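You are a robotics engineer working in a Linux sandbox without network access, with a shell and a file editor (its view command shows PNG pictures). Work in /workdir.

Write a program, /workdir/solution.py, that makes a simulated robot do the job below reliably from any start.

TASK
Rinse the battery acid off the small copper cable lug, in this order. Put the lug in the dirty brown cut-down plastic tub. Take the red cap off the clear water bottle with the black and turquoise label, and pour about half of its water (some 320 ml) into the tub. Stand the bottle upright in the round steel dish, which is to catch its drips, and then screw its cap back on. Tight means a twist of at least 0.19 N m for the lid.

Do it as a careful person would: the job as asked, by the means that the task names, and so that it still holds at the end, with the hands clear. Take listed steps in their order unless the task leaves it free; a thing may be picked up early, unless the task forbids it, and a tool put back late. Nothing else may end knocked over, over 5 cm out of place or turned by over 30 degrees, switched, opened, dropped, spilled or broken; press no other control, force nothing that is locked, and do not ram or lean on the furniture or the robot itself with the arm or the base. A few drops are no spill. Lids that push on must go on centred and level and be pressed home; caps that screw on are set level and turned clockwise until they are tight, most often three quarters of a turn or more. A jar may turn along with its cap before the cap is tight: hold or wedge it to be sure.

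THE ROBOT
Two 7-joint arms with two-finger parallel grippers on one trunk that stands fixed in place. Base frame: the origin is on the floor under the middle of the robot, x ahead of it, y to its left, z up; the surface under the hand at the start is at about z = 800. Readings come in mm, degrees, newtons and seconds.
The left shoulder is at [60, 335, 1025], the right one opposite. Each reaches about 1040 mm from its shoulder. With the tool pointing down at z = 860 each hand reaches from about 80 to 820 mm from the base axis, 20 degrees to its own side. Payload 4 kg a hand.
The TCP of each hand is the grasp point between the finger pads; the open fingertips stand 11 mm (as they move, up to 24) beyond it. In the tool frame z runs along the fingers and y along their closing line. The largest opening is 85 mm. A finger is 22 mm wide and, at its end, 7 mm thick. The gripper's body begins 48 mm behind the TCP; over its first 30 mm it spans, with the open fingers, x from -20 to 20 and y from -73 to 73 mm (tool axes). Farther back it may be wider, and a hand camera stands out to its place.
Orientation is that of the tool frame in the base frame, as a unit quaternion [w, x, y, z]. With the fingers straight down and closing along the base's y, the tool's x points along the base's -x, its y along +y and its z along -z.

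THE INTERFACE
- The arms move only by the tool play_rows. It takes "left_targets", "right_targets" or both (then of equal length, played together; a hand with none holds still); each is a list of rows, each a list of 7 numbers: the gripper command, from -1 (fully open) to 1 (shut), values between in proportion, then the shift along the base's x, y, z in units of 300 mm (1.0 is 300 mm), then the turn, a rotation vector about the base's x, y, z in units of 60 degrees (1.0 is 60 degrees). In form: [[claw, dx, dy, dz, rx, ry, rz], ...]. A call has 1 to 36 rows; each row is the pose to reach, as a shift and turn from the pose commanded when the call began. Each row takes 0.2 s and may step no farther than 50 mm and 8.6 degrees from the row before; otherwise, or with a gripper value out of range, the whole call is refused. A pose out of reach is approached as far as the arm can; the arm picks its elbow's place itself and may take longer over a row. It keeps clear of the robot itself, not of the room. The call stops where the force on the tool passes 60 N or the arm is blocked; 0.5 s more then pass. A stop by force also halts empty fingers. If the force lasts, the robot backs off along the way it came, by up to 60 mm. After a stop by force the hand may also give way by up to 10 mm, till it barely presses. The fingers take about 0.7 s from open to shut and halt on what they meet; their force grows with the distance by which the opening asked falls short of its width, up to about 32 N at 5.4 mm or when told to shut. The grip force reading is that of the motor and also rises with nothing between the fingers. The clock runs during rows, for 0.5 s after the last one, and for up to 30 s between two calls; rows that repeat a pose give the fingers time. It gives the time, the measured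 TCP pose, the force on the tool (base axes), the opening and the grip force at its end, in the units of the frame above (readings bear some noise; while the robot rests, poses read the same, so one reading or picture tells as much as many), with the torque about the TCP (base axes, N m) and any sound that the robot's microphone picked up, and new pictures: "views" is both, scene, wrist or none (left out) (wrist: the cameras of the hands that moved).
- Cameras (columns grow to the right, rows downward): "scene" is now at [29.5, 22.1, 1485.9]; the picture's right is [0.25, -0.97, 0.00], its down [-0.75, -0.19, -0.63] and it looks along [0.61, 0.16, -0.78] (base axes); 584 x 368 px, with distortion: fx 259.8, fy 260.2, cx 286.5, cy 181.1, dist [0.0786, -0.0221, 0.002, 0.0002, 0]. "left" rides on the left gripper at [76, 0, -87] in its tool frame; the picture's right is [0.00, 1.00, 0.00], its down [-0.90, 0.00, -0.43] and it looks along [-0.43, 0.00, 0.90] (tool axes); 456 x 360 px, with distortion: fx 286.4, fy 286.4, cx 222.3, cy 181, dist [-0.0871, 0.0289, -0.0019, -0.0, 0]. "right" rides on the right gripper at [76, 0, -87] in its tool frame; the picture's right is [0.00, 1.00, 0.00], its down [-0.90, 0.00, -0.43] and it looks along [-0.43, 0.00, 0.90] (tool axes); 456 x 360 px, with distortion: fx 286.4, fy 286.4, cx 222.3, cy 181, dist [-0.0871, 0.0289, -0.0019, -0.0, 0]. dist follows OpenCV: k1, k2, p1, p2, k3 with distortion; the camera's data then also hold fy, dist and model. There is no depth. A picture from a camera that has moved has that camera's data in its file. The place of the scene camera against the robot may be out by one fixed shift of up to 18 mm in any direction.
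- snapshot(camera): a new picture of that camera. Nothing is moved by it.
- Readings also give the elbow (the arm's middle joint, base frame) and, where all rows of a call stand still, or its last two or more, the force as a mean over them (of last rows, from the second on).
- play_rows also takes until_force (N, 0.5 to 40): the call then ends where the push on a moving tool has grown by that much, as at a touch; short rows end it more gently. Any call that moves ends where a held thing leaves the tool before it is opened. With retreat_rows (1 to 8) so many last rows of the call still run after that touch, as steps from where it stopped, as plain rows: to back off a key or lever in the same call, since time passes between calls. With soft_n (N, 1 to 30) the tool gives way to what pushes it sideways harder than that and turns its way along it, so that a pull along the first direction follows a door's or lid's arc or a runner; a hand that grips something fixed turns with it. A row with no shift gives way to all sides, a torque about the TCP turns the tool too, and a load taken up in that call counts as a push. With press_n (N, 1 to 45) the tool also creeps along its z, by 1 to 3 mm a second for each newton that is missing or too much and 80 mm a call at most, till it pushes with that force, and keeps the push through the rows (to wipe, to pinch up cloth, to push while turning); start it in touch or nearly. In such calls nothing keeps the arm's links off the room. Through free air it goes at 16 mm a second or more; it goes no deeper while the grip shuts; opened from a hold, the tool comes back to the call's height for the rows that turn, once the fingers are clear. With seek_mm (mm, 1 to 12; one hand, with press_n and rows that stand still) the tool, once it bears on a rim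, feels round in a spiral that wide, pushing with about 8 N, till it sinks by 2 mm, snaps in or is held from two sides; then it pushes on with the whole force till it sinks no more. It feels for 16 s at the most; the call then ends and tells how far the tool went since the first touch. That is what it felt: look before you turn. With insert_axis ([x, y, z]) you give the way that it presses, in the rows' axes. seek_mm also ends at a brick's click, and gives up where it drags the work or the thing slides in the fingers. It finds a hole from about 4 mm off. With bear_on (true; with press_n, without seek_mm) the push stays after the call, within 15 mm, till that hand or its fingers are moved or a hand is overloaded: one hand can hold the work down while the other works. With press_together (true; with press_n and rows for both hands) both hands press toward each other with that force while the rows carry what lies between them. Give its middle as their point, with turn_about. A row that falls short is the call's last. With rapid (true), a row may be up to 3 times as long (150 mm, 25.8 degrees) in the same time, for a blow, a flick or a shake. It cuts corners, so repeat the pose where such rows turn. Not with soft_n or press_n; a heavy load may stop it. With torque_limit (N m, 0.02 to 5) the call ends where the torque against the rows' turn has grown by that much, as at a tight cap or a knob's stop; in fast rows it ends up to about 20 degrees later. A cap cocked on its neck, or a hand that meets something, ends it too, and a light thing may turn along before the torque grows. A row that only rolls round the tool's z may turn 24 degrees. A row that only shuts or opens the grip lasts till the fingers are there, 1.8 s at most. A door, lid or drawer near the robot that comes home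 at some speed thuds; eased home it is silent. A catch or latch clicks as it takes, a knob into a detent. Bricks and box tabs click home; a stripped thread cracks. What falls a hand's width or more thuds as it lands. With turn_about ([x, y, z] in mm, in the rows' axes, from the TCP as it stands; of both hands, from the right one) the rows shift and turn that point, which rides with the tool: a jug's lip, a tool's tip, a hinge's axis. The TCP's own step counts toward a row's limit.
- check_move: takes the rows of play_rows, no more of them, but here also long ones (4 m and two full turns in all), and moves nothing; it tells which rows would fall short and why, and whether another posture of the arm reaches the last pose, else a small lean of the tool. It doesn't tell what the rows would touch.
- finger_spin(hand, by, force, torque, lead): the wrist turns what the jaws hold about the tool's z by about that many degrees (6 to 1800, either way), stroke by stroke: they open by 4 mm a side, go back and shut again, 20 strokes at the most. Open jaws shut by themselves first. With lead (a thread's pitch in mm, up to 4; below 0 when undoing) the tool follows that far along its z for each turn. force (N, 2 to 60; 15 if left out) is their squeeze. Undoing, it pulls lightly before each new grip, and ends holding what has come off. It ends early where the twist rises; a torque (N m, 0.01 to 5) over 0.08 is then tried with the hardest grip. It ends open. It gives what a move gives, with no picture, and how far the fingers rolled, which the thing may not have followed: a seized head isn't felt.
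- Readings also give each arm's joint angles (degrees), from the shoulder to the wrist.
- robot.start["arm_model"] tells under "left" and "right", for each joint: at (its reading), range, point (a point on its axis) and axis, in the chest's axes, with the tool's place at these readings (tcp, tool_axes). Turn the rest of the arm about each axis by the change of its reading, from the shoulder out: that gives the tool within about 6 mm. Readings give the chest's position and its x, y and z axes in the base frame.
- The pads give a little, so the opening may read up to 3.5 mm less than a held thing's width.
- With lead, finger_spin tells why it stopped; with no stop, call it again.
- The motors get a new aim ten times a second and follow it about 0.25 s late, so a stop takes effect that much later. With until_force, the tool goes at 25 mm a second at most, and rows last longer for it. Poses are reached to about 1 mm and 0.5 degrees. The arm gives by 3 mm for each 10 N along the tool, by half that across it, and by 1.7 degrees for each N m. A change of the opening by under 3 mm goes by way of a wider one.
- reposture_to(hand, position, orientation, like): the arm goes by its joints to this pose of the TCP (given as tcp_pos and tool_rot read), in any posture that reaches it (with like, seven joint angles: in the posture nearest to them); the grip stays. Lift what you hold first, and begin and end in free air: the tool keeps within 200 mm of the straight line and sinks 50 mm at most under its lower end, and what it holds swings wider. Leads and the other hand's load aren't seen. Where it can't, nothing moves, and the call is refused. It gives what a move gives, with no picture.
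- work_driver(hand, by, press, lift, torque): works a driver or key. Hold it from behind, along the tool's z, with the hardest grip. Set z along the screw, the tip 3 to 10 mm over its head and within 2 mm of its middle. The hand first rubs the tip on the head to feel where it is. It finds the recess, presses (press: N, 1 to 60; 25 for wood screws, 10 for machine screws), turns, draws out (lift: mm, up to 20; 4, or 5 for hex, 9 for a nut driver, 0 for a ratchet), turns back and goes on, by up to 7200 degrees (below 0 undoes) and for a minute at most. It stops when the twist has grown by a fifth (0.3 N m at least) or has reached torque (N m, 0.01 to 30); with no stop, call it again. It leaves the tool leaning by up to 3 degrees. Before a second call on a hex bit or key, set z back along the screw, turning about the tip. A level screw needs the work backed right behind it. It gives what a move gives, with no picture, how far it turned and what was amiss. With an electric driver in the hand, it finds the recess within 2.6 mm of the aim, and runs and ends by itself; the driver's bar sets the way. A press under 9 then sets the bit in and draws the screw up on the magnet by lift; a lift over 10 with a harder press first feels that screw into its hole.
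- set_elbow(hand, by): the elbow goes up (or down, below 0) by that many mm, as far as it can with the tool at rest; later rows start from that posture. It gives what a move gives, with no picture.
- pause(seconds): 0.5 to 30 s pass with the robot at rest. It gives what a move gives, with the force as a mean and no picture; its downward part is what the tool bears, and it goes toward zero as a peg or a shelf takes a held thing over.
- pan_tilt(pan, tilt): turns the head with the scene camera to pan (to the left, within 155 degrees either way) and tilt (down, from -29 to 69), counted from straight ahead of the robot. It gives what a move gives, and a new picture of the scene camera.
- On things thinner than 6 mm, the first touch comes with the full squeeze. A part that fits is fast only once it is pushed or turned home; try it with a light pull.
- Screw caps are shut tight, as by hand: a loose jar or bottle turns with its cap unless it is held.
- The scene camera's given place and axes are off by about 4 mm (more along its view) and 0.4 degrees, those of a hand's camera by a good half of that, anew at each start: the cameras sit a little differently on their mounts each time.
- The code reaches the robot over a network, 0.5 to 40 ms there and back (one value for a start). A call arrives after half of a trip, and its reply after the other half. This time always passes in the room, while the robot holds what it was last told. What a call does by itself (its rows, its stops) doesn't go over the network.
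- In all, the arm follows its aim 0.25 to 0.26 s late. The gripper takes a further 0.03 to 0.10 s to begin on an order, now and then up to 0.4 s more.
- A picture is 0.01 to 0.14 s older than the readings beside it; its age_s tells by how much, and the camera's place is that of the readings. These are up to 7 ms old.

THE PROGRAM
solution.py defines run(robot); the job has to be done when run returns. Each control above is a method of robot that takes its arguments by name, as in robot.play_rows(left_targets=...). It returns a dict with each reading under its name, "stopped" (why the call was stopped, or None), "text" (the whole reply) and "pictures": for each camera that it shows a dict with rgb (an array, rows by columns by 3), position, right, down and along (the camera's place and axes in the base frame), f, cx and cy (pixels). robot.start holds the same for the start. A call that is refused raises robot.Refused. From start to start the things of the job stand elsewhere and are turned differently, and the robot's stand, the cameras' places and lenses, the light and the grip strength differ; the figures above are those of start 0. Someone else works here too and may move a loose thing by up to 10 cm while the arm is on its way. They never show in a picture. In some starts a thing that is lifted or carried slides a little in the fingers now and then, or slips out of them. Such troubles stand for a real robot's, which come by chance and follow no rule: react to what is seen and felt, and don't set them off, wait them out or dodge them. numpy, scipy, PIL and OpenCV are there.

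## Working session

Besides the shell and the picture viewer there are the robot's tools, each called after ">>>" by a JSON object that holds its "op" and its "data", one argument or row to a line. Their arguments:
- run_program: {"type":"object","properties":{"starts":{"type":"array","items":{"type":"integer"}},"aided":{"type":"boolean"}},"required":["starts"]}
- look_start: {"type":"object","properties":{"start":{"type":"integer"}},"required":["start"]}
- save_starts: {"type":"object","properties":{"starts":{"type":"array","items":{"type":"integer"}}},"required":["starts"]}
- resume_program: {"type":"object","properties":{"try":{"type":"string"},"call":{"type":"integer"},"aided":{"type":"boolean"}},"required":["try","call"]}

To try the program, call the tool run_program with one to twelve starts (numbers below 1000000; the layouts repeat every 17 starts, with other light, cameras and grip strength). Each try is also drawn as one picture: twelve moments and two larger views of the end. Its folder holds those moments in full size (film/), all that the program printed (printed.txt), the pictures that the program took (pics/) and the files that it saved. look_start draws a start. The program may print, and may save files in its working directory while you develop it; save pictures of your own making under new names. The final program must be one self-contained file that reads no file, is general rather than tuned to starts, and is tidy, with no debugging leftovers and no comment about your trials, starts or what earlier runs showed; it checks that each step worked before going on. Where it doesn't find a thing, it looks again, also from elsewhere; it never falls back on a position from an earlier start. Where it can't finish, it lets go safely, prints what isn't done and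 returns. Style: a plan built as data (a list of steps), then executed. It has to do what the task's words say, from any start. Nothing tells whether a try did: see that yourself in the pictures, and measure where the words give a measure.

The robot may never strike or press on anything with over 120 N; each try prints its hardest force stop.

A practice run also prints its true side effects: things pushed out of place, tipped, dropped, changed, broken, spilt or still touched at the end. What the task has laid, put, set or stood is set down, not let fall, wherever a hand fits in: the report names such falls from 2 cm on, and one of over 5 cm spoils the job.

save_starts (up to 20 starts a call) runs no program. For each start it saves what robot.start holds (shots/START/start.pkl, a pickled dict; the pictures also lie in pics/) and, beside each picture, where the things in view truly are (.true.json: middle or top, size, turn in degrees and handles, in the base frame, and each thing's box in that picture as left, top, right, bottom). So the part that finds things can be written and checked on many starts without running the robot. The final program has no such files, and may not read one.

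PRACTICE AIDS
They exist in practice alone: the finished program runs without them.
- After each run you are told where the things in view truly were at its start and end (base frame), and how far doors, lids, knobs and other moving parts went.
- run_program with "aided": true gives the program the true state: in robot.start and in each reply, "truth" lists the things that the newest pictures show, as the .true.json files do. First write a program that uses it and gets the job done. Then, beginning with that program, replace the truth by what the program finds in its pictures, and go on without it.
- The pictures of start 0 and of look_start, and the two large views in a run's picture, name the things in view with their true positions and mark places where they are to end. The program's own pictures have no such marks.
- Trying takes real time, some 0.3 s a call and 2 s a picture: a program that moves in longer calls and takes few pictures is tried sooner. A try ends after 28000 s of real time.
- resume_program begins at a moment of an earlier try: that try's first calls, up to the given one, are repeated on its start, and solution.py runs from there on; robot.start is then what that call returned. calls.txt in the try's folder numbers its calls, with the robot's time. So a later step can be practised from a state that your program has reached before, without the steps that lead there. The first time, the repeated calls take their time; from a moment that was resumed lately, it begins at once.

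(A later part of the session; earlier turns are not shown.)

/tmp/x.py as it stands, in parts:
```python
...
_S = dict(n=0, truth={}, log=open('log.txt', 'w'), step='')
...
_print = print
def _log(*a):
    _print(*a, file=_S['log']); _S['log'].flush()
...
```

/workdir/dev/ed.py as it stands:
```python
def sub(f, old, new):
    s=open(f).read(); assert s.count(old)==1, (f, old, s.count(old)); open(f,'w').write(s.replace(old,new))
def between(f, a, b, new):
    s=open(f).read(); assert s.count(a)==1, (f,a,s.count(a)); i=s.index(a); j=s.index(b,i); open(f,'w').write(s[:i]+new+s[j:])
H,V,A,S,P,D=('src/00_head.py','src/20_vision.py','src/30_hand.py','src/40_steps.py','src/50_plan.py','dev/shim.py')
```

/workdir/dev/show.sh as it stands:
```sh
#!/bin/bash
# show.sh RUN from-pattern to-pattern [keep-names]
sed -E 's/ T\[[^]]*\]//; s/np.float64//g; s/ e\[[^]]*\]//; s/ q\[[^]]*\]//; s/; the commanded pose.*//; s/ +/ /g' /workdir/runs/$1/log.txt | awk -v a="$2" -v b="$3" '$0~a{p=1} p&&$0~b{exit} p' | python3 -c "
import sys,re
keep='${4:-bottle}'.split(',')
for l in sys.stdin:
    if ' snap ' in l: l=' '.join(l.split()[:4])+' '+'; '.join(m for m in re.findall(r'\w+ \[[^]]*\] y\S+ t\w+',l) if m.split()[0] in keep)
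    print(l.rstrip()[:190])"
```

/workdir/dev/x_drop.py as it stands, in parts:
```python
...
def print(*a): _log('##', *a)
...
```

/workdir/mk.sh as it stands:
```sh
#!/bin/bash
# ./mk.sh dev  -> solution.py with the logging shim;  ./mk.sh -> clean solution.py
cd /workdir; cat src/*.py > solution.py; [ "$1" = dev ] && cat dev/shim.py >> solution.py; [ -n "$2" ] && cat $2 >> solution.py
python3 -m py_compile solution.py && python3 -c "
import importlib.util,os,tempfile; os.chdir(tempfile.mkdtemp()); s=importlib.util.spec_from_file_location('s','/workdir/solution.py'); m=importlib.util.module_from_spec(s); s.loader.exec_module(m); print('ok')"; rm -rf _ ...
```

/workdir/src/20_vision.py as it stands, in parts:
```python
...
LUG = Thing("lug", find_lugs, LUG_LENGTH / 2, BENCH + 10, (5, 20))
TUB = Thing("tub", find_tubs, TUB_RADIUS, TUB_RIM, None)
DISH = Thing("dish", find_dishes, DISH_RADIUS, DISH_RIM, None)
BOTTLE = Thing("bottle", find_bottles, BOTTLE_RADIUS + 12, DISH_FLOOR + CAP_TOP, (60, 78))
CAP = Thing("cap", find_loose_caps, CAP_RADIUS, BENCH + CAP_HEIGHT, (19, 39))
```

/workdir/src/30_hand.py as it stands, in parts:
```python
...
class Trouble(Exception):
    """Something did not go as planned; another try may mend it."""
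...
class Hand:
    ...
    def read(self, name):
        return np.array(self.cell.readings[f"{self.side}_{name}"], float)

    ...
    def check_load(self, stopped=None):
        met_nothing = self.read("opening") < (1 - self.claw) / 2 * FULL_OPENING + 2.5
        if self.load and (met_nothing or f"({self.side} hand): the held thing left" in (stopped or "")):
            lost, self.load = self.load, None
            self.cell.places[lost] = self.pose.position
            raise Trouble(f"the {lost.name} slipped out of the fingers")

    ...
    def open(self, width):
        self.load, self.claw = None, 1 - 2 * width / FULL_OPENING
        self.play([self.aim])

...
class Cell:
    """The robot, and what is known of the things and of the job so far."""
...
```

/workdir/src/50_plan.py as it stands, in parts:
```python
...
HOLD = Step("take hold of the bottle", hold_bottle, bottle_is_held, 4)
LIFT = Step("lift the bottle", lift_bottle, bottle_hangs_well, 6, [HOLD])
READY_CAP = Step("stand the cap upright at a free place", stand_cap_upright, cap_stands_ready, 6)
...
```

>>> {"op": "run_program", "data": {
  "starts": [43,44,45,46,47,48,49,50,54,57,59,63],
  "aided": true
}}

```text
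start 43: the program ran to its end; ended at 298 s after 172 calls; force stops 0; side effects: none; picture: runs/023_start43/film.png
truly, at the start (base frame, mm): cable lug middle [475.0, -437.0, 805.0], turned 112.0 degrees; cut-down tub middle [475.0, -130.0, 837.0], turned 58.0 degrees; deionised water bottle middle [491.0, 22.0, 921.0], turned -151.0 degrees; dish top [650.0, 32.0, 815.0], turned 79.0 degrees; lid middle [491.0, 22.0, 1035.0], turned -151.0 degrees
truly, at the end (base frame, mm): cut-down tub middle [475.0, -131.0, 837.0], turned 58.0 degrees; deionised water bottle middle [648.0, 35.0, 936.0], turned -173.0 degrees; dish top [651.0, 30.0, 815.0], turned 79.0 degrees; lid middle [646.0, 35.0, 1050.0], turned 142.0 degrees; scrap of emery cloth middle [662.0, -415.0, 806.0], its own corners [[646.0, -372.0, 805.0], [642.0, -457.0, 807.0], [679.0, -458.0, 806.0], [682.0, -374.0, 807.0]], 94% lying open; starter armature middle [741.0, -310.0, 834.0], turned -131.0 degrees; shift fork middle [767.0, -289.0, 868.0], turned to -0.0 degrees (shut 0.0, open 22.0); taped carton middle [705.0, -187.0, 818.0], turned -89.0 degrees; centre plate middle [757.0, -291.0, 839.0], turned to 0.0 degrees (shut 0.0, open 360.0); solenoid plunger middle [721.0, -405.0, 813.0], turned -80.0 degrees; carbon brush middle [690.0, -472.0, 811.0], turned 10.0 degrees; drive pinion middle [777.0, -268.0, 834.0], slid to -0.0 (shut 0.0, open 15.0); carbon brush middle [678.0, -508.0, 811.0], turned -80.0 degrees; steel parts dish middle [651.0, 30.0, 822.0], turned 79.0 degrees; rubber ring middle [772.0, -383.0, 806.0], turned -90.0 degrees
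truly, parts that move: shift fork turns from 0 (shut) to 22 (open) degrees: -0 at the start, -0 to -0 on the way, -0 at the end; centre plate turns from 0 (shut) to 360 (open) degrees: 0 at the start, 0 to 0 on the way, 0 at the end; drive pinion slides from 0 (shut) to 15 (open) mm: -0 at the start, -0 to -0 on the way, -0 at the end; tester switch turns from -18 (shut) to 18 (open) degrees: -17.9 at the start, -17.9 to -17.9 on the way, -17.9 at the end; growler switch turns from -18 (shut) to 18 (open) degrees: -17.9 at the start, -17.9 to -17.9 on the way, -17.9 at the end
About 314 ml are in the tub.
The cap took 265 degrees and a twist of 0.44 N m.
The job is done.

start 44: the program ran to its end; ended at 288 s after 172 calls; force stops 0; side effects: none; picture: runs/023_start44/film.png
truly, at the start (base frame, mm): cable lug middle [462.0, -367.0, 805.0], turned -41.0 degrees; cut-down tub middle [533.0, 68.0, 837.0], turned -101.0 degrees; deionised water bottle middle [427.0, 232.0, 921.0], turned 32.0 degrees; dish top [721.0, 177.0, 814.0], turned -50.0 degrees; lid middle [427.0, 232.0, 1035.0], turned 32.0 degrees
truly, at the end (base frame, mm): cut-down tub middle [535.0, 66.0, 837.0], turned -101.0 degrees; deionised water bottle middle [724.0, 175.0, 935.0], turned 11.0 degrees; dish top [723.0, 177.0, 814.0], turned -47.0 degrees; lid middle [724.0, 175.0, 1049.0], turned -31.0 degrees; steel parts dish middle [723.0, 177.0, 821.0], turned -47.0 degrees; scrap of emery cloth middle [762.0, -315.0, 806.0], its own corners [[746.0, -272.0, 805.0], [742.0, -357.0, 807.0], [779.0, -358.0, 806.0], [782.0, -274.0, 807.0]], 94% lying open
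truly, parts that move: tester switch turns from -18 (shut) to 18 (open) degrees: -17.9 at the start, -17.9 to -17.9 on the way, -17.9 at the end; growler switch turns from -18 (shut) to 18 (open) degrees: -17.9 at the start, -17.9 to -17.9 on the way, -17.9 at the end
About 323 ml are in the tub.
The cap took 266 degrees and a twist of 0.67 N m.
The job is done.

start 45: the program ran to its end; ended at 476 s after 283 calls; force stops 0; side effects: none; picture: runs/023_start45/film.png
truly, at the start (base frame, mm): cable lug middle [597.0, -409.0, 805.0], turned -49.0 degrees; cut-down tub middle [483.0, -102.0, 837.0], turned 23.0 degrees; deionised water bottle middle [451.0, 165.0, 921.0], turned -157.0 degrees; dish top [671.0, 226.0, 814.0], turned -71.0 degrees; lid middle [451.0, 165.0, 1035.0], turned -157.0 degrees
truly, at the end (base frame, mm): cut-down tub middle [483.0, -103.0, 837.0], turned 23.0 degrees; deionised water bottle middle [668.0, 229.0, 935.0], turned 171.0 degrees; dish top [671.0, 226.0, 814.0], turned -71.0 degrees; lid middle [668.0, 229.0, 1049.0], turned 11.0 degrees; scrap of emery cloth middle [712.0, -365.0, 806.0], its own corners [[696.0, -322.0, 805.0], [692.0, -407.0, 807.0], [729.0, -408.0, 806.0], [732.0, -324.0, 807.0]], 94% lying open; starter armature middle [791.0, -260.0, 834.0], turned -131.0 degrees; steel parts dish middle [671.0, 226.0, 821.0], turned -71.0 degrees; carbon brush middle [740.0, -422.0, 811.0], turned 10.0 degrees; shift fork middle [817.0, -239.0, 868.0], turned to -0.0 degrees (shut 0.0, open 22.0); tester switch middle [718.0, 332.0, 824.0], turned to -17.9 degrees (shut -18.0, open 18.0); taped carton middle [755.0, -137.0, 818.0], turned -89.0 degrees; solenoid plunger middle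 [771.0, -355.0, 813.0], turned -80.0 degrees; carbon brush middle [728.0, -458.0, 811.0], turned -80.0 degrees; centre plate middle [807.0, -241.0, 839.0], turned to 0.0 degrees (shut 0.0, open 360.0)
truly, parts that move: shift fork turns from 0 (shut) to 22 (open) degrees: -0 at the start, -0 to -0 on the way, -0 at the end; centre plate turns from 0 (shut) to 360 (open) degrees: 0 at the start, 0 to 0 on the way, 0 at the end; drive pinion slides from 0 (shut) to 15 (open) mm: -0 at the start, -0 to -0 on the way, -0 at the end; tester switch turns from -18 (shut) to 18 (open) degrees: -17.9 at the start, -17.9 to -17.9 on the way, -17.9 at the end; growler switch turns from -18 (shut) to 18 (open) degrees: -17.9 at the start, -17.9 to -17.9 on the way, -17.9 at the end; vice jaw slides from 0 (shut) to 80 (open) mm: 0 at the start, 0 to 0 on the way, 0 at the end; vice screw bar turns from 0 (shut) to 200 (open) degrees: 0 at the start, 0 to 0 on the way, 0 at the end
About 306 ml are in the tub.
Tried to set the cap on the neck, but the cap slipped out of the fingers.
The cap took 264 degrees and a twist of 0.52 N m.
The job is done.

start 46: the program ran to its end; ended at 294 s after 175 calls; force stops 0; side effects: none; picture: runs/023_start46/film.png
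truly, at the start (base frame, mm): cable lug middle [485.0, -149.0, 805.0], turned -148.0 degrees; cut-down tub middle [417.0, 70.0, 837.0], turned -131.0 degrees; deionised water bottle middle [515.0, 210.0, 921.0], turned 0.0 degrees; dish top [675.0, 279.0, 814.0], turned 95.0 degrees; lid middle [515.0, 210.0, 1035.0], turned 0.0 degrees; taped carton middle [705.0, -87.0, 818.0], turned -89.0 degrees; shift fork middle [767.0, -189.0, 868.0], turned to -0.0 degrees (shut 0.0, open 22.0)
truly, at the end (base frame, mm): cut-down tub middle [418.0, 70.0, 837.0], turned -131.0 degrees; deionised water bottle middle [675.0, 280.0, 935.0], turned -12.0 degrees; dish top [675.0, 279.0, 814.0], turned 95.0 degrees; lid middle [675.0, 280.0, 1049.0], turned -61.0 degrees; scrap of emery cloth middle [662.0, -315.0, 806.0], its own corners [[646.0, -272.0, 805.0], [642.0, -357.0, 807.0], [679.0, -358.0, 806.0], [682.0, -274.0, 807.0]], 94% lying open; starter armature middle [741.0, -210.0, 834.0], turned -131.0 degrees; carbon brush middle [690.0, -372.0, 811.0], turned 10.0 degrees; carbon brush middle [678.0, -408.0, 811.0], turned -80.0 degrees; solenoid plunger middle [721.0, -305.0, 813.0], turned -80.0 degrees; shift fork middle [767.0, -189.0, 868.0], turned to -0.0 degrees (shut 0.0, open 22.0); centre plate middle [757.0, -191.0, 839.0], turned to 0.0 degrees (shut 0.0, open 360.0); keeper sleeve middle [708.0, -448.0, 813.0], turned -90.0 degrees; tester switch middle [668.0, 382.0, 824.0], turned to -17.9 degrees (shut -18.0, open 18.0); taped carton middle [705.0, -87.0, 818.0], turned -89.0 degrees; steel parts dish middle [675.0, 279.0, 821.0], turned 95.0 degrees; drive pinion middle [777.0, -168.0, 834.0], slid to -0.0 (shut 0.0, open 15.0)
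truly, parts that move: shift fork turns from 0 (shut) to 22 (open) degrees: -0 at the start, -0 to -0 on the way, -0 at the end; centre plate turns from 0 (shut) to 360 (open) degrees: 0 at the start, 0 to 0 on the way, 0 at the end; drive pinion slides from 0 (shut) to 15 (open) mm: -0 at the start, -0 to -0 on the way, -0 at the end; tester switch turns from -18 (shut) to 18 (open) degrees: -17.9 at the start, -17.9 to -17.9 on the way, -17.9 at the end; growler switch turns from -18 (shut) to 18 (open) degrees: -17.9 at the start, -17.9 to -17.9 on the way, -17.9 at the end
About 312 ml are in the tub.
The cap took 264 degrees and a twist of 0.42 N m.
The job is done.

start 47: the program ran to its end; ended at 290 s after 173 calls; force stops 0; side effects: none; picture: runs/023_start47/film.png
truly, at the start (base frame, mm): cable lug middle [502.0, 39.0, 805.0], turned 71.0 degrees; cut-down tub middle [577.0, -142.0, 837.0], turned 170.0 degrees; deionised water bottle middle [479.0, 337.0, 921.0], turned -68.0 degrees; dish top [652.0, 255.0, 814.0], turned 19.0 degrees; lid middle [479.0, 337.0, 1035.0], turned -68.0 degrees
truly, at the end (base frame, mm): cut-down tub middle [577.0, -142.0, 837.0], turned 170.0 degrees; deionised water bottle middle [653.0, 256.0, 935.0], turned -71.0 degrees; dish top [652.0, 255.0, 814.0], turned 19.0 degrees; lid middle [653.0, 256.0, 1049.0], turned -146.0 degrees; scrap of emery cloth middle [712.0, -365.0, 806.0], its own corners [[696.0, -322.0, 805.0], [692.0, -407.0, 807.0], [729.0, -408.0, 806.0], [732.0, -324.0, 807.0]], 94% lying open; starter armature middle [791.0, -260.0, 834.0], turned -131.0 degrees; steel parts dish middle [652.0, 255.0, 821.0], turned 19.0 degrees; carbon brush middle [740.0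, -422.0, 811.0], turned 10.0 degrees; shift fork middle [817.0, -239.0, 868.0], turned to -0.0 degrees (shut 0.0, open 22.0); taped carton middle [755.0, -137.0, 818.0], turned -89.0 degrees; solenoid plunger middle [771.0, -355.0, 813.0], turned -80.0 degrees; carbon brush middle [728.0, -458.0, 811.0], turned -80.0 degrees; centre plate middle [807.0, -241.0, 839.0], turned to 0.0 degrees (shut 0.0, open 360.0); tester switch middle [718.0, 332.0, 824.0], turned to -17.9 degrees (shut -18.0, open 18.0)
truly, parts that move: shift fork turns from 0 (shut) to 22 (open) degrees: -0 at the start, -0 to -0 on the way, -0 at the end; centre plate turns from 0 (shut) to 360 (open) degrees: 0 at the start, 0 to 0 on the way, 0 at the end; drive pinion slides from 0 (shut) to 15 (open) mm: -0 at the start, -0 to -0 on the way, -0 at the end; tester switch turns from -18 (shut) to 18 (open) degrees: -17.9 at the start, -17.9 to -17.9 on the way, -17.9 at the end; growler switch turns from -18 (shut) to 18 (open) degrees: -17.9 at the start, -17.9 to -17.9 on the way, -17.9 at the end; vice jaw slides from 0 (shut) to 80 (open) mm: 0 at the start, 0 to 0 on the way, 0 at the end
About 318 ml are in the tub.
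The cap took 265 degrees and a twist of 0.46 N m.
The job is done.

start 48: the program ran to its end; ended at 292 s after 175 calls; force stops 0; side effects: none; picture: runs/023_start48/film.png
truly, at the start (base frame, mm): cable lug middle [389.0, 57.0, 805.0], turned 42.0 degrees; cut-down tub middle [496.0, -33.0, 837.0], turned 21.0 degrees; deionised water bottle middle [372.0, 371.0, 921.0], turned -60.0 degrees; dish top [604.0, 228.0, 814.0], turned 111.0 degrees; lid middle [372.0, 371.0, 1035.0], turned -60.0 degrees; taped carton middle [705.0, -87.0, 818.0], turned -89.0 degrees; steel parts dish middle [604.0, 228.0, 821.0], turned 111.0 degrees
truly, at the end (base frame, mm): cut-down tub middle [496.0, -33.0, 837.0], turned 21.0 degrees; deionised water bottle middle [608.0, 230.0, 935.0], turned -72.0 degrees; dish top [604.0, 228.0, 814.0], turned 111.0 degrees; lid middle [608.0, 230.0, 1049.0], turned -149.0 degrees; scrap of emery cloth middle [662.0, -315.0, 806.0], its own corners [[646.0, -272.0, 805.0], [642.0, -357.0, 807.0], [679.0, -358.0, 806.0], [682.0, -274.0, 807.0]], 94% lying open; starter armature middle [741.0, -210.0, 834.0], turned -131.0 degrees; carbon brush middle [690.0, -372.0, 811.0], turned 10.0 degrees; carbon brush middle [678.0, -408.0, 811.0], turned -80.0 degrees; solenoid plunger middle [722.0, -305.0, 813.0], turned -80.0 degrees; shift fork middle [767.0, -188.0, 868.0], turned to -0.0 degrees (shut 0.0, open 22.0); centre plate middle [757.0, -191.0, 839.0], turned to 0.0 degrees (shut 0.0, open 360.0); keeper sleeve middle [708.0, -448.0, 813.0], turned -90.0 degrees; taped carton middle [705.0, -87.0, 818.0], turned -89.0 degrees; steel parts dish middle [604.0, 228.0, 821.0], turned 111.0 degrees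; rubber ring middle [772.0, -283.0, 806.0], turned -90.0 degrees; drive pinion middle [777.0, -167.0, 834.0], slid to -0.0 (shut 0.0, open 15.0)
truly, parts that move: shift fork turns from 0 (shut) to 22 (open) degrees: -0 at the start, -0 to -0 on the way, -0 at the end; centre plate turns from 0 (shut) to 360 (open) degrees: 0 at the start, 0 to 0 on the way, 0 at the end; drive pinion slides from 0 (shut) to 15 (open) mm: -0 at the start, -0 to -0 on the way, -0 at the end; tester switch turns from -18 (shut) to 18 (open) degrees: -17.9 at the start, -17.9 to -17.9 on the way, -17.9 at the end; spray trigger turns from 0 (shut) to 16 (open) degrees: -0 at the start, -0 to -0 on the way, -0 at the end; growler switch turns from -18 (shut) to 18 (open) degrees: -17.9 at the start, -17.9 to -17.9 on the way, -17.9 at the end
About 340 ml are in the tub.
The cap took 265 degrees and a twist of 0.44 N m.
The job is done.

start 49: the program ran to its end; ended at 455 s after 274 calls; force stops 0; side effects: none; picture: runs/023_start49/film.png
truly, at the start (base frame, mm): cable lug middle [593.0, -66.0, 805.0], turned -124.0 degrees; cut-down tub middle [490.0, 47.0, 837.0], turned 150.0 degrees; deionised water bottle middle [459.0, 225.0, 921.0], turned -104.0 degrees; dish top [708.0, 212.0, 814.0], turned -40.0 degrees; lid middle [459.0, 225.0, 1035.0], turned -105.0 degrees
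truly, at the end (base frame, mm): cut-down tub middle [491.0, 46.0, 837.0], turned 150.0 degrees; deionised water bottle middle [712.0, 211.0, 935.0], turned -126.0 degrees; dish top [708.0, 212.0, 814.0], turned -40.0 degrees; lid middle [712.0, 211.0, 1049.0], turned -99.0 degrees; steel parts dish middle [708.0, 212.0, 821.0], turned -40.0 degrees; scrap of emery cloth middle [762.0, -315.0, 806.0], its own corners [[746.0, -272.0, 805.0], [742.0, -357.0, 807.0], [779.0, -358.0, 806.0], [782.0, -274.0, 807.0]], 94% lying open
truly, parts that move: centre plate turns from 0 (shut) to 360 (open) degrees: 0 at the start, 0 to 0 on the way, 0 at the end; shift fork turns from 0 (shut) to 22 (open) degrees: -0 at the start, -0 to -0 on the way, -0 at the end; drive pinion slides from 0 (shut) to 15 (open) mm: -0 at the start, -0 to -0 on the way, -0 at the end; tester switch turns from -18 (shut) to 18 (open) degrees: -17.9 at the start, -17.9 to -17.9 on the way, -17.9 at the end; growler switch turns from -18 (shut) to 18 (open) degrees: -17.9 at the start, -17.9 to -17.9 on the way, -17.9 at the end
About 323 ml are in the tub.
Tried to set the cap on the neck, but the cap slipped out of the fingers.
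The cap took 265 degrees and a twist of 0.48 N m.
The job is done.

start 50: the program ran to its end; ended at 294 s after 178 calls; force stops 0; side effects: none; picture: runs/023_start50/film.png
truly, at the start (base frame, mm): cable lug middle [591.0, -279.0, 805.0], turned -172.0 degrees; cut-down tub middle [423.0, 149.0, 837.0], turned -167.0 degrees; deionised water bottle middle [547.0, 401.0, 921.0], turned -24.0 degrees; dish top [653.0, 138.0, 814.0], turned 97.0 degrees; lid middle [547.0, 401.0, 1035.0], turned -24.0 degrees; steel parts dish middle [653.0, 138.0, 821.0], turned 97.0 degrees
truly, at the end (base frame, mm): cut-down tub middle [424.0, 147.0, 837.0], turned -167.0 degrees; deionised water bottle middle [653.0, 138.0, 935.0], turned -35.0 degrees; dish top [653.0, 138.0, 814.0], turned 97.0 degrees; lid middle [653.0, 138.0, 1049.0], turned -120.0 degrees; scrap of emery cloth middle [712.0, -315.0, 806.0], its own corners [[696.0, -272.0, 805.0], [692.0, -357.0, 807.0], [729.0, -358.0, 806.0], [732.0, -274.0, 807.0]], 94% lying open; carbon brush middle [740.0, -372.0, 811.0], turned 10.0 degrees; starter armature middle [791.0, -210.0, 834.0], turned -131.0 degrees; carbon brush middle [728.0, -408.0, 811.0], turned -80.0 degrees; steel parts dish middle [653.0, 138.0, 821.0], turned 97.0 degrees; solenoid plunger middle [772.0, -305.0, 813.0], turned -80.0 degrees; shift fork middle [817.0, -188.0, 868.0], turned to -0.0 degrees (shut 0.0, open 22.0)
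truly, parts that move: shift fork turns from 0 (shut) to 22 (open) degrees: -0 at the start, -0 to -0 on the way, -0 at the end; centre plate turns from 0 (shut) to 360 (open) degrees: 0 at the start, 0 to 0 on the way, 0 at the end; drive pinion slides from 0 (shut) to 15 (open) mm: -0 at the start, -0 to -0 on the way, -0 at the end; tester switch turns from -18 (shut) to 18 (open) degrees: -17.9 at the start, -17.9 to -17.9 on the way, -17.9 at the end; growler switch turns from -18 (shut) to 18 (open) degrees: -17.9 at the start, -17.9 to -17.9 on the way, -17.9 at the end; vice jaw slides from 0 (shut) to 80 (open) mm: 0 at the start, 0 to 0 on the way, 0 at the end; spray trigger turns from 0 (shut) to 16 (open) degrees: -0 at the start, -0 to -0 on the way, -0 at the end
About 299 ml are in the tub.
The cap took 265 degrees and a twist of 0.59 N m.
The job is done.

start 54: the program ran to its end; ended at 370 s after 240 calls; force stops 0; side effects: none; picture: runs/023_start54/film.png
truly, at the start (base frame, mm): cable lug middle [394.0, -347.0, 805.0], turned 164.0 degrees; cut-down tub middle [536.0, -115.0, 837.0], turned 41.0 degrees; deionised water bottle middle [523.0, 224.0, 921.0], turned -50.0 degrees; dish top [707.0, 138.0, 815.0], turned 142.0 degrees; lid middle [523.0, 224.0, 1035.0], turned -50.0 degrees
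truly, at the end (base frame, mm): cut-down tub middle [535.0, -113.0, 837.0], turned 41.0 degrees; deionised water bottle middle [708.0, 144.0, 936.0], turned -49.0 degrees; dish top [707.0, 138.0, 814.0], turned 142.0 degrees; lid middle [708.0, 145.0, 1050.0], turned -124.0 degrees; scrap of emery cloth middle [712.0, -365.0, 806.0], its own corners [[696.0, -322.0, 805.0], [692.0, -407.0, 807.0], [729.0, -408.0, 806.0], [732.0, -324.0, 807.0]], 94% lying open; starter armature middle [791.0, -260.0, 834.0], turned -131.0 degrees; steel parts dish middle [707.0, 138.0, 821.0], turned 142.0 degrees; shift fork middle [817.0, -238.0, 868.0], turned to -0.0 degrees (shut 0.0, open 22.0); taped carton middle [755.0, -137.0, 818.0], turned -89.0 degrees; solenoid plunger middle [772.0, -355.0, 813.0], turned -80.0 degrees; centre plate middle [807.0, -241.0, 839.0], turned to 0.0 degrees (shut 0.0, open 360.0); tester switch middle [718.0, 332.0, 824.0], turned to -17.9 degrees (shut -18.0, open 18.0)
truly, parts that move: shift fork turns from 0 (shut) to 22 (open) degrees: -0 at the start, -0 to -0 on the way, -0 at the end; centre plate turns from 0 (shut) to 360 (open) degrees: 0 at the start, 0 to 0 on the way, 0 at the end; spray trigger turns from 0 (shut) to 16 (open) degrees: -0 at the start, -0 to -0 on the way, -0 at the end; tester switch turns from -18 (shut) to 18 (open) degrees: -17.9 at the start, -17.9 to -17.9 on the way, -17.9 at the end; drive pinion slides from 0 (shut) to 15 (open) mm: -0 at the start, -0 to -0 on the way, -0 at the end; growler switch turns from -18 (shut) to 18 (open) degrees: -17.9 at the start, -17.9 to -17.9 on the way, -17.9 at the end
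Tried to pour half of the water into the tub, but the bottle has slid in the fingers.
Tried to lift the bottle, but the check failed.
Tried to lift the bottle, but the check failed.
About 310 ml are in the tub.
The cap took 266 degrees and a twist of 0.46 N m.
The job is done.

start 57: the program ran to its end; ended at 289 s after 169 calls; force stops 0; side effects: none; picture: runs/023_start57/film.png
truly, at the start (base frame, mm): cable lug middle [469.0, -436.0, 805.0], turned -78.0 degrees; cut-down tub middle [518.0, -128.0, 837.0], turned 165.0 degrees; deionised water bottle middle [437.0, 363.0, 921.0], turned -131.0 degrees; dish top [655.0, 178.0, 814.0], turned 102.0 degrees; lid middle [437.0, 363.0, 1035.0], turned -131.0 degrees
truly, at the end (base frame, mm): cut-down tub middle [518.0, -130.0, 837.0], turned 165.0 degrees; deionised water bottle middle [656.0, 181.0, 935.0], turned -136.0 degrees; dish top [655.0, 178.0, 814.0], turned 102.0 degrees; lid middle [656.0, 181.0, 1049.0], turned 141.0 degrees; starter armature middle [741.0, -310.0, 834.0], turned -131.0 degrees; scrap of emery cloth middle [662.0, -415.0, 806.0], its own corners [[646.0, -372.0, 805.0], [642.0, -457.0, 807.0], [679.0, -458.0, 806.0], [682.0, -374.0, 807.0]], 94% lying open; taped carton middle [705.0, -187.0, 818.0], turned -89.0 degrees; shift fork middle [767.0, -289.0, 868.0], turned to -0.0 degrees (shut 0.0, open 22.0); centre plate middle [757.0, -291.0, 839.0], turned to 0.0 degrees (shut 0.0, open 360.0); solenoid plunger middle [721.0, -405.0, 813.0], turned -80.0 degrees; drive pinion middle [777.0, -268.0, 834.0], slid to -0.0 (shut 0.0, open 15.0); tester switch middle [668.0, 282.0, 824.0], turned to -17.9 degrees (shut -18.0, open 18.0);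 steel parts dish middle [655.0, 178.0, 821.0], turned 102.0 degrees
truly, parts that move: shift fork turns from 0 (shut) to 22 (open) degrees: -0 at the start, -0 to -0 on the way, -0 at the end; centre plate turns from 0 (shut) to 360 (open) degrees: 0 at the start, 0 to 0 on the way, 0 at the end; drive pinion slides from 0 (shut) to 15 (open) mm: -0 at the start, -0 to -0 on the way, -0 at the end; tester switch turns from -18 (shut) to 18 (open) degrees: -17.9 at the start, -17.9 to -17.9 on the way, -17.9 at the end; growler switch turns from -18 (shut) to 18 (open) degrees: -17.9 at the start, -17.9 to -17.9 on the way, -17.9 at the end; vice jaw slides from 0 (shut) to 80 (open) mm: 0 at the start, 0 to 0 on the way, 0 at the end
About 308 ml are in the tub.
The cap took 265 degrees and a twist of 0.45 N m.
The job is done.

start 59: the program ran to its end; ended at 285 s after 175 calls; force stops 0; side effects: none; picture: runs/023_start59/film.png
truly, at the start (base frame, mm): cable lug middle [536.0, -330.0, 805.0], turned -73.0 degrees; cut-down tub middle [484.0, -203.0, 837.0], turned -90.0 degrees; deionised water bottle middle [478.0, 137.0, 921.0], turned -6.0 degrees; dish top [645.0, 92.0, 815.0], turned -168.0 degrees; lid middle [478.0, 137.0, 1035.0], turned -6.0 degrees; taped carton middle [705.0, -137.0, 818.0], turned -89.0 degrees
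truly, at the end (base frame, mm): cut-down tub middle [484.0, -203.0, 837.0], turned -90.0 degrees; deionised water bottle middle [642.0, 94.0, 936.0], turned -30.0 degrees; dish top [646.0, 92.0, 815.0], turned -168.0 degrees; lid middle [641.0, 94.0, 1050.0], turned -74.0 degrees; scrap of emery cloth middle [662.0, -365.0, 806.0], its own corners [[646.0, -322.0, 805.0], [642.0, -407.0, 807.0], [679.0, -408.0, 806.0], [682.0, -324.0, 807.0]], 94% lying open; starter armature middle [741.0, -260.0, 834.0], turned -131.0 degrees; shift fork middle [767.0, -238.0, 868.0], turned to -0.0 degrees (shut 0.0, open 22.0); carbon brush middle [690.0, -422.0, 811.0], turned 10.0 degrees; solenoid plunger middle [722.0, -355.0, 813.0], turned -80.0 degrees; centre plate middle [757.0, -241.0, 839.0], turned to 0.0 degrees (shut 0.0, open 360.0); taped carton middle [705.0, -137.0, 818.0], turned -89.0 degrees; carbon brush middle [678.0, -458.0, 811.0], turned -80.0 degrees; drive pinion middle [777.0, -217.0, 834.0], slid to -0.0 (shut 0.0, open 15.0); steel parts dish middle [646.0, 92.0, 822.0], turned -168.0 degrees; rubber ring middle [772.0, -333.0, 806.0], turned -90.0 degrees; keeper sleeve middle [708.0, -498.0, 813.0], turned -90.0 degrees
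truly, parts that move: shift fork turns from 0 (shut) to 22 (open) degrees: -0 at the start, -0 to -0 on the way, -0 at the end; centre plate turns from 0 (shut) to 360 (open) degrees: 0 at the start, 0 to 0 on the way, 0 at the end; drive pinion slides from 0 (shut) to 15 (open) mm: -0 at the start, -0 to -0 on the way, -0 at the end; spray trigger turns from 0 (shut) to 16 (open) degrees: -0 at the start, -0 to -0 on the way, -0 at the end; tester switch turns from -18 (shut) to 18 (open) degrees: -17.9 at the start, -17.9 to -17.9 on the way, -17.9 at the end; growler switch turns from -18 (shut) to 18 (open) degrees: -17.9 at the start, -17.9 to -17.9 on the way, -17.9 at the end
About 301 ml are in the tub.
The cap took 263 degrees and a twist of 0.48 N m.
The job is done.

start 63: the program ran to its end; ended at 288 s after 170 calls; force stops 0; side effects: none; picture: runs/023_start63/film.png
truly, at the start (base frame, mm): cable lug middle [485.0, -149.0, 805.0], turned -148.0 degrees; cut-down tub middle [417.0, 70.0, 837.0], turned -131.0 degrees; deionised water bottle middle [515.0, 210.0, 921.0], turned 0.0 degrees; dish top [675.0, 279.0, 814.0], turned 95.0 degrees; lid middle [515.0, 210.0, 1035.0], turned 0.0 degrees; taped carton middle [705.0, -87.0, 818.0], turned -89.0 degrees; shift fork middle [767.0, -189.0, 868.0], turned to -0.0 degrees (shut 0.0, open 22.0)
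truly, at the end (base frame, mm): cut-down tub middle [416.0, 70.0, 837.0], turned -131.0 degrees; deionised water bottle middle [673.0, 282.0, 935.0], turned -10.0 degrees; dish top [675.0, 279.0, 814.0], turned 95.0 degrees; lid middle [673.0, 282.0, 1049.0], turned -62.0 degrees; scrap of emery cloth middle [662.0, -315.0, 806.0], its own corners [[646.0, -272.0, 805.0], [642.0, -357.0, 807.0], [679.0, -358.0, 806.0], [682.0, -274.0, 807.0]], 94% lying open; starter armature middle [741.0, -210.0, 834.0], turned -131.0 degrees; solenoid plunger middle [721.0, -305.0, 813.0], turned -80.0 degrees; shift fork middle [767.0, -189.0, 868.0], turned to -0.0 degrees (shut 0.0, open 22.0); centre plate middle [757.0, -191.0, 839.0], turned to 0.0 degrees (shut 0.0, open 360.0); keeper sleeve middle [708.0, -448.0, 813.0], turned -90.0 degrees; tester switch middle [668.0, 382.0, 824.0], turned to -17.9 degrees (shut -18.0, open 18.0); taped carton middle [705.0, -87.0, 818.0], turned -89.0 degrees; steel parts dish middle [675.0, 279.0, 821.0], turned 95.0 degrees; drive pinion middle [777.0, -168.0, 834.0], slid to -0.0 (shut 0.0, open 15.0); brush holder middle [758.0, -390.0, 810.0], turned -70.0 degrees; shaft cap middle [784.0, -320.0, 811.0], turned -90.0 degrees
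truly, parts that move: shift fork turns from 0 (shut) to 22 (open) degrees: -0 at the start, -0 to -0 on the way, -0 at the end; centre plate turns from 0 (shut) to 360 (open) degrees: 0 at the start, 0 to 0 on the way, 0 at the end; drive pinion slides from 0 (shut) to 15 (open) mm: -0 at the start, -0 to -0 on the way, -0 at the end; tester switch turns from -18 (shut) to 18 (open) degrees: -17.9 at the start, -17.9 to -17.9 on the way, -17.9 at the end; growler switch turns from -18 (shut) to 18 (open) degrees: -17.9 at the start, -17.9 to -17.9 on the way, -17.9 at the end
About 338 ml are in the tub.
The cap took 263 degrees and a twist of 0.54 N m.
The job is done.
```

```bash
cd /workdir; mkdir -p dev/src_v6; cp src/* dev/src_v6/; python3 dev/brief.py 023; dev/show.sh 023_start54 "== lift" "== stand the b" bottle | grep -v "play_r\|pause\|spot" | head -50
```

```text
023_start43 captilt 2 slide 7.1: 314 ml | 265° 0.44 N m.
023_start44 captilt 1 slide 4.0: 323 ml | 266° 0.67 N m.
023_start45 captilt 180 slide 3.6: 306 ml | Tried to set the cap on the neck, but the cap slipped out of the fingers. | 264° 0.52 N m.
023_start46 captilt 0 slide 0: 312 ml | 264° 0.42 N m.
023_start47 captilt 0 slide 0: 318 ml | 265° 0.46 N m.
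023_start48 captilt 0 slide 0.2: 340 ml | 265° 0.44 N m.
023_start49 captilt 180 slide 0.7: 323 ml | Tried to set the cap on the neck, but the cap slipped out of the fingers. | 265° 0.48 N m.
023_start50 captilt 0 slide 0.3: 299 ml | 265° 0.59 N m.
023_start54 captilt 1 slide 28.4: Tried to pour half of the water into the tub, but the bottle has slid in the fingers. | Tried to lift the bottle, but the check failed. | Tried to lift the bottle, but the check failed. | 310 ml | 266° 0.46 N m.
023_start57 captilt 0 slide 0.8: 308 ml | 265° 0.45 N m.
023_start59 captilt 1 slide 0.5: 301 ml | 263° 0.48 N m.
023_start63 captilt 1 slide 0.4: 338 ml | 263° 0.54 N m.
===== lift the bottle
135.7 snap 15 right bottle [ 522. 226. 1026.] y-49.0 t0
 gauge right 0.0 true 17.6
[136s/253] lift_bottle True
===== pour half of the water into the tub
135.7 snap 16 right bottle [ 522. 226. 1026.] y-49.0 t0
 gauge right 0.0 true 17.6
145.8 snap 17 right bottle [ 393. -112. 1022.] y-26.0 t0
 gauge right 28.2 true 23.0
145.8 snap 18 left bottle [ 393. -112. 1022.] y-26.0 t0
150.2 snap 19 left bottle [ 414. -111. 945.] y-44.0 t60
 gauge left 27.0 true 22.7
## Tried to pour half of the water into the tub, but the bottle has slid in the fingers.
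154.6 snap 20 right bottle [ 393. -110. 1022.] y-26.0 t0
 gauge right 28.0 true 22.2
===== lift the bottle
160.1 snap 21 right bottle [ 521. 225. 1024.] y-46.0 t0
 gauge right 28.5 true 22.9
 > stopped in row 13 (right hand): the force on the tool changed by as much as was asked
 > stopped in row 2 (right hand): the force on the tool changed by as much as was asked
165.7 snap 22 right bottle [522. 225. 921.] y-46.0 t0
 gauge right 28.2 true 23.2
170.5 snap 23 left bottle [522. 225. 921.] y-46.0 t0
174.4 snap 24 left bottle [520. 226. 921.] y-45.0 t0
181.7 snap 25 right bottle [ 521. 225. 1015.] y-39.0 t0
 gauge right 33.0 true 27.5
## Tried to lift the bottle, but the check failed.
182.7 snap 26 right bottle [ 520. 225. 1023.] y-39.0 t0
 gauge right 32.8 true 27.4
 > stopped in row 12 (right hand): the force on the tool changed by as much as was asked
 > stopped in row 2 (right hand): the force on the tool changed by as much as was asked
188.2 snap 27 right bottle [520. 225. 922.] y-39.0 t0
 gauge right 33.2 true 27.0
193.0 snap 28 left bottle [520. 225. 921.] y-39.0 t0
197.3 snap 29 left bottle [519. 226. 921.] y-38.0 t0
204.7 snap 30 right bottle [ 521. 227. 1015.] y-35.0 t0
 gauge right 33.2 true 28.4
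## Tried to lift the bottle, but the check failed.
205.7 snap 31 right bottle [ 520. 227. 1023.] y-35.0 t0
 gauge right 33.2 true 27.8
 > stopped in row 12 (right hand): the force on the tool changed by as much as was asked
 > stopped in row 2 (right hand): the force on the tool changed by as much as was asked
211.4 snap 32 right bottle [520. 226. 922.] y-35.0 t0
 gauge right 33.2 true 27.9
216.2 snap 33 left bottle [520. 226. 921.] y-35.0 t0
220.8 snap 34 left bottle [520. 226. 921.] y-34.0 t0
227.6 snap 35 right bottle [ 518. 226. 1038.] y-35.0 t2
 gauge right 0.0 true 3.2
[228s/482] lift_bottle True
232.4 snap 36 right bottle [ 392. -114. 1040.] y-14.0 t2
```

```bash
cd /workdir && python3 - <<'EOF'
import glob,re,ast,numpy as np
for d in sorted(glob.glob('runs/0[12]*_start*')):
    try: L=open(d+'/log.txt').read().split('\n')
    except: continue
    try: T=eval(L[0],{'np':np}); first={k:np.array(v.get('centre',v.get('top')),float) for k,v in T.items()}
    except Exception as e: continue
    seen=set(); step=''
    for l in L:
        if l.startswith('====='): step=l[6:22]
        if ' snap ' in l:
            for n,p in re.findall(r'(\w+) \[([^]]*)\] y',l):
                p=np.array(p.split(),float)
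                if n in first and n in('lug','tub','dish','bottle') and n not in seen:
                    if (n=='lug' and step.startswith('put the lug') and p[2]>806) or (n=='bottle' and step.startswith(('lift','pour'))): seen.add(n); continue
                    if np.hypot(*(p-first[n])[:2])>15: print(d,n,first[n][:2],'->',p[:2],l.split()[0],step); seen.add(n)
EOF
```

```text
runs/010_start2 tub [427. -41.] -> [431. -59.] 132.7 pour half of the
runs/010_start5 tub [441.  47.] -> [619.  28.] 181.4 stand the bottle
runs/017_start18 tub [ 494. -293.] -> [ 536. -242.] 24.4 put the lug in t
runs/018_start32 tub [490.  47.] -> [535.  85.] 27.7 put the lug in t
runs/020_start2 tub [427. -41.] -> [433. -56.] 150.5 pour half of the
```

```bash
cd /workdir && python3 - <<'EOF'
exec(open('dev/ed.py').read())
sub(P,'bottle_hangs_well, 6,','bottle_hangs_well, 10,')
EOF
cat > dev/x_faults.py <<'EOF'


# ---- DEV: one injected fault a start, to run the recovery branches
import os as _os, re as _re
_m = _re.search(r'start(\d+)', _os.getcwd()); _N = int(_m[1]) if _m else 0
_F = {68: 'lug belief', 69: 'lug drop', 70: 'bottle belief', 71: 'dish belief', 72: 'no scene', 73: 'bottle out', 74: 'cap offset',
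      75: 'cap drop early', 76: 'cocked', 77: 'short pour', 78: 'give up pour', 79: 'cap belief', 80: 'lug drop', 81: 'give up cap',
      82: 'tub belief', 83: 'cap drop early', 84: 'no scene', 85: 'cap offset'}.get(_N)
_left = {_F: 1}
def _once(name):
    if _left.get(name):
        _left[name] -= 1; _log('!! fault', name); return True
_print('fault:', _F)
_locate = locate
def locate(cell, hand, thing, aside=0.0, finder=None):
    f = _locate(cell, hand, thing, aside, finder)
    for t, name, d in ((LUG, 'lug belief', (-50, -80, 0)), (DISH, 'dish belief', (-70, -40, 0))):
        if thing is t and _once(name):
            cell.places[thing] = f.place + d; f = f._replace(place=f.place + d)
    return f
_centre = centre_on_bottle
def centre_on_bottle(cell):
    _centre(cell)
    if _once('bottle belief'): cell.places[BOTTLE] = cell.places[BOTTLE] + (30, -60, 0)
_call3 = Cell.call
def _faulty(self, control, **k):
    for side, load, name, when, far in (('right', LUG, 'lug drop', 'put_lug_in', 120), ('right', BOTTLE, 'bottle out', 'lift_bottl', 10), ('left', CAP, 'cap drop early', 'set_cap_as', 150)):
        rows, hand = k.get(side + '_targets'), getattr(self, side)
        if rows and hand.load is load and _S['step'] == when and np.linalg.norm(rows[-1][1:4]) * 300 > far and _once(name):
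            i = len(rows) // 2 if load is not BOTTLE else 0
            rows = [list(r) for r in (rows + [rows[-1]] * 4)[:i + 3]]
            for r in rows[i:]: r[0] = hand.claw - {LUG: 0.5, BOTTLE: 0.3, CAP: 0.95}[load]
            rows += [[hand.claw] + rows[-1][1:]] * 3
            r = _call3(self, control, **{side + '_targets': rows}); hand.aim = hand.pose
            hand.check_load(f'({side} hand): the held thing left the tool')
    if 'torque_limit' in k and _once('cocked'):
        k['left_targets'] = k['left_targets'][:4]
        return dict(_call3(self, control, **k), stopped='torque')
    return _call3(self, control, **k)
Cell.call = _faulty
_necks = find_necks
def find_necks(view, area, foot):
    f = _necks(view, area, foot)
    if f and _S['step'] == 'set_cap_on' and _once('cap offset'): f = [f[0]._replace(place=f[0].place + ((4, 3, 0) if _N == 74 else (-6, 8, 0)))]
    return f
_dose = dose
def dose(cell, azimuth):
    global DOSE
    if _once('short pour'):
        DOSE = 200.0
        try: _dose(cell, azimuth)
        finally: DOSE = 320.0
    elif _F == 'give up pour': raise Trouble('fault')
    else: _dose(cell, azimuth)
_aside = set_down
def set_down(cell, hand, pose):
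    _aside(cell, hand, pose)
    if _once('cap belief'): cell.places[CAP] = cell.places[CAP] + (0, 90, 0)
_azimuth = pour_azimuth
def pour_azimuth(cell):
    if _once('tub belief'): cell.places[TUB] = cell.places[TUB] + (60, -60, 0)
    return _azimuth(cell)
if _F == 'give up cap':
    _beside = beside_neck
    def beside_neck(cell, z, off):
        if _S['step'] == 'set_cap_on': raise Trouble('fault')
        return _beside(cell, z, off)
_run2 = run
def run(robot):
    if _F == 'no scene':
        robot.start['pictures']['scene']['rgb'] = np.full_like(robot.start['pictures']['scene']['rgb'], 90)
        if _N == 84:
            call = Cell.call
            def blind(self, control, **k):
                r = call(self, control, **k)
                if control == 'pan_tilt': r['pictures']['scene']['rgb'] = np.full_like(r['pictures']['scene']['rgb'], 90)
                return r
            Cell.call = blind
    _run2(robot)
EOF
./mk.sh dev dev/x_faults.py
```

```text
fault: None
ok
```

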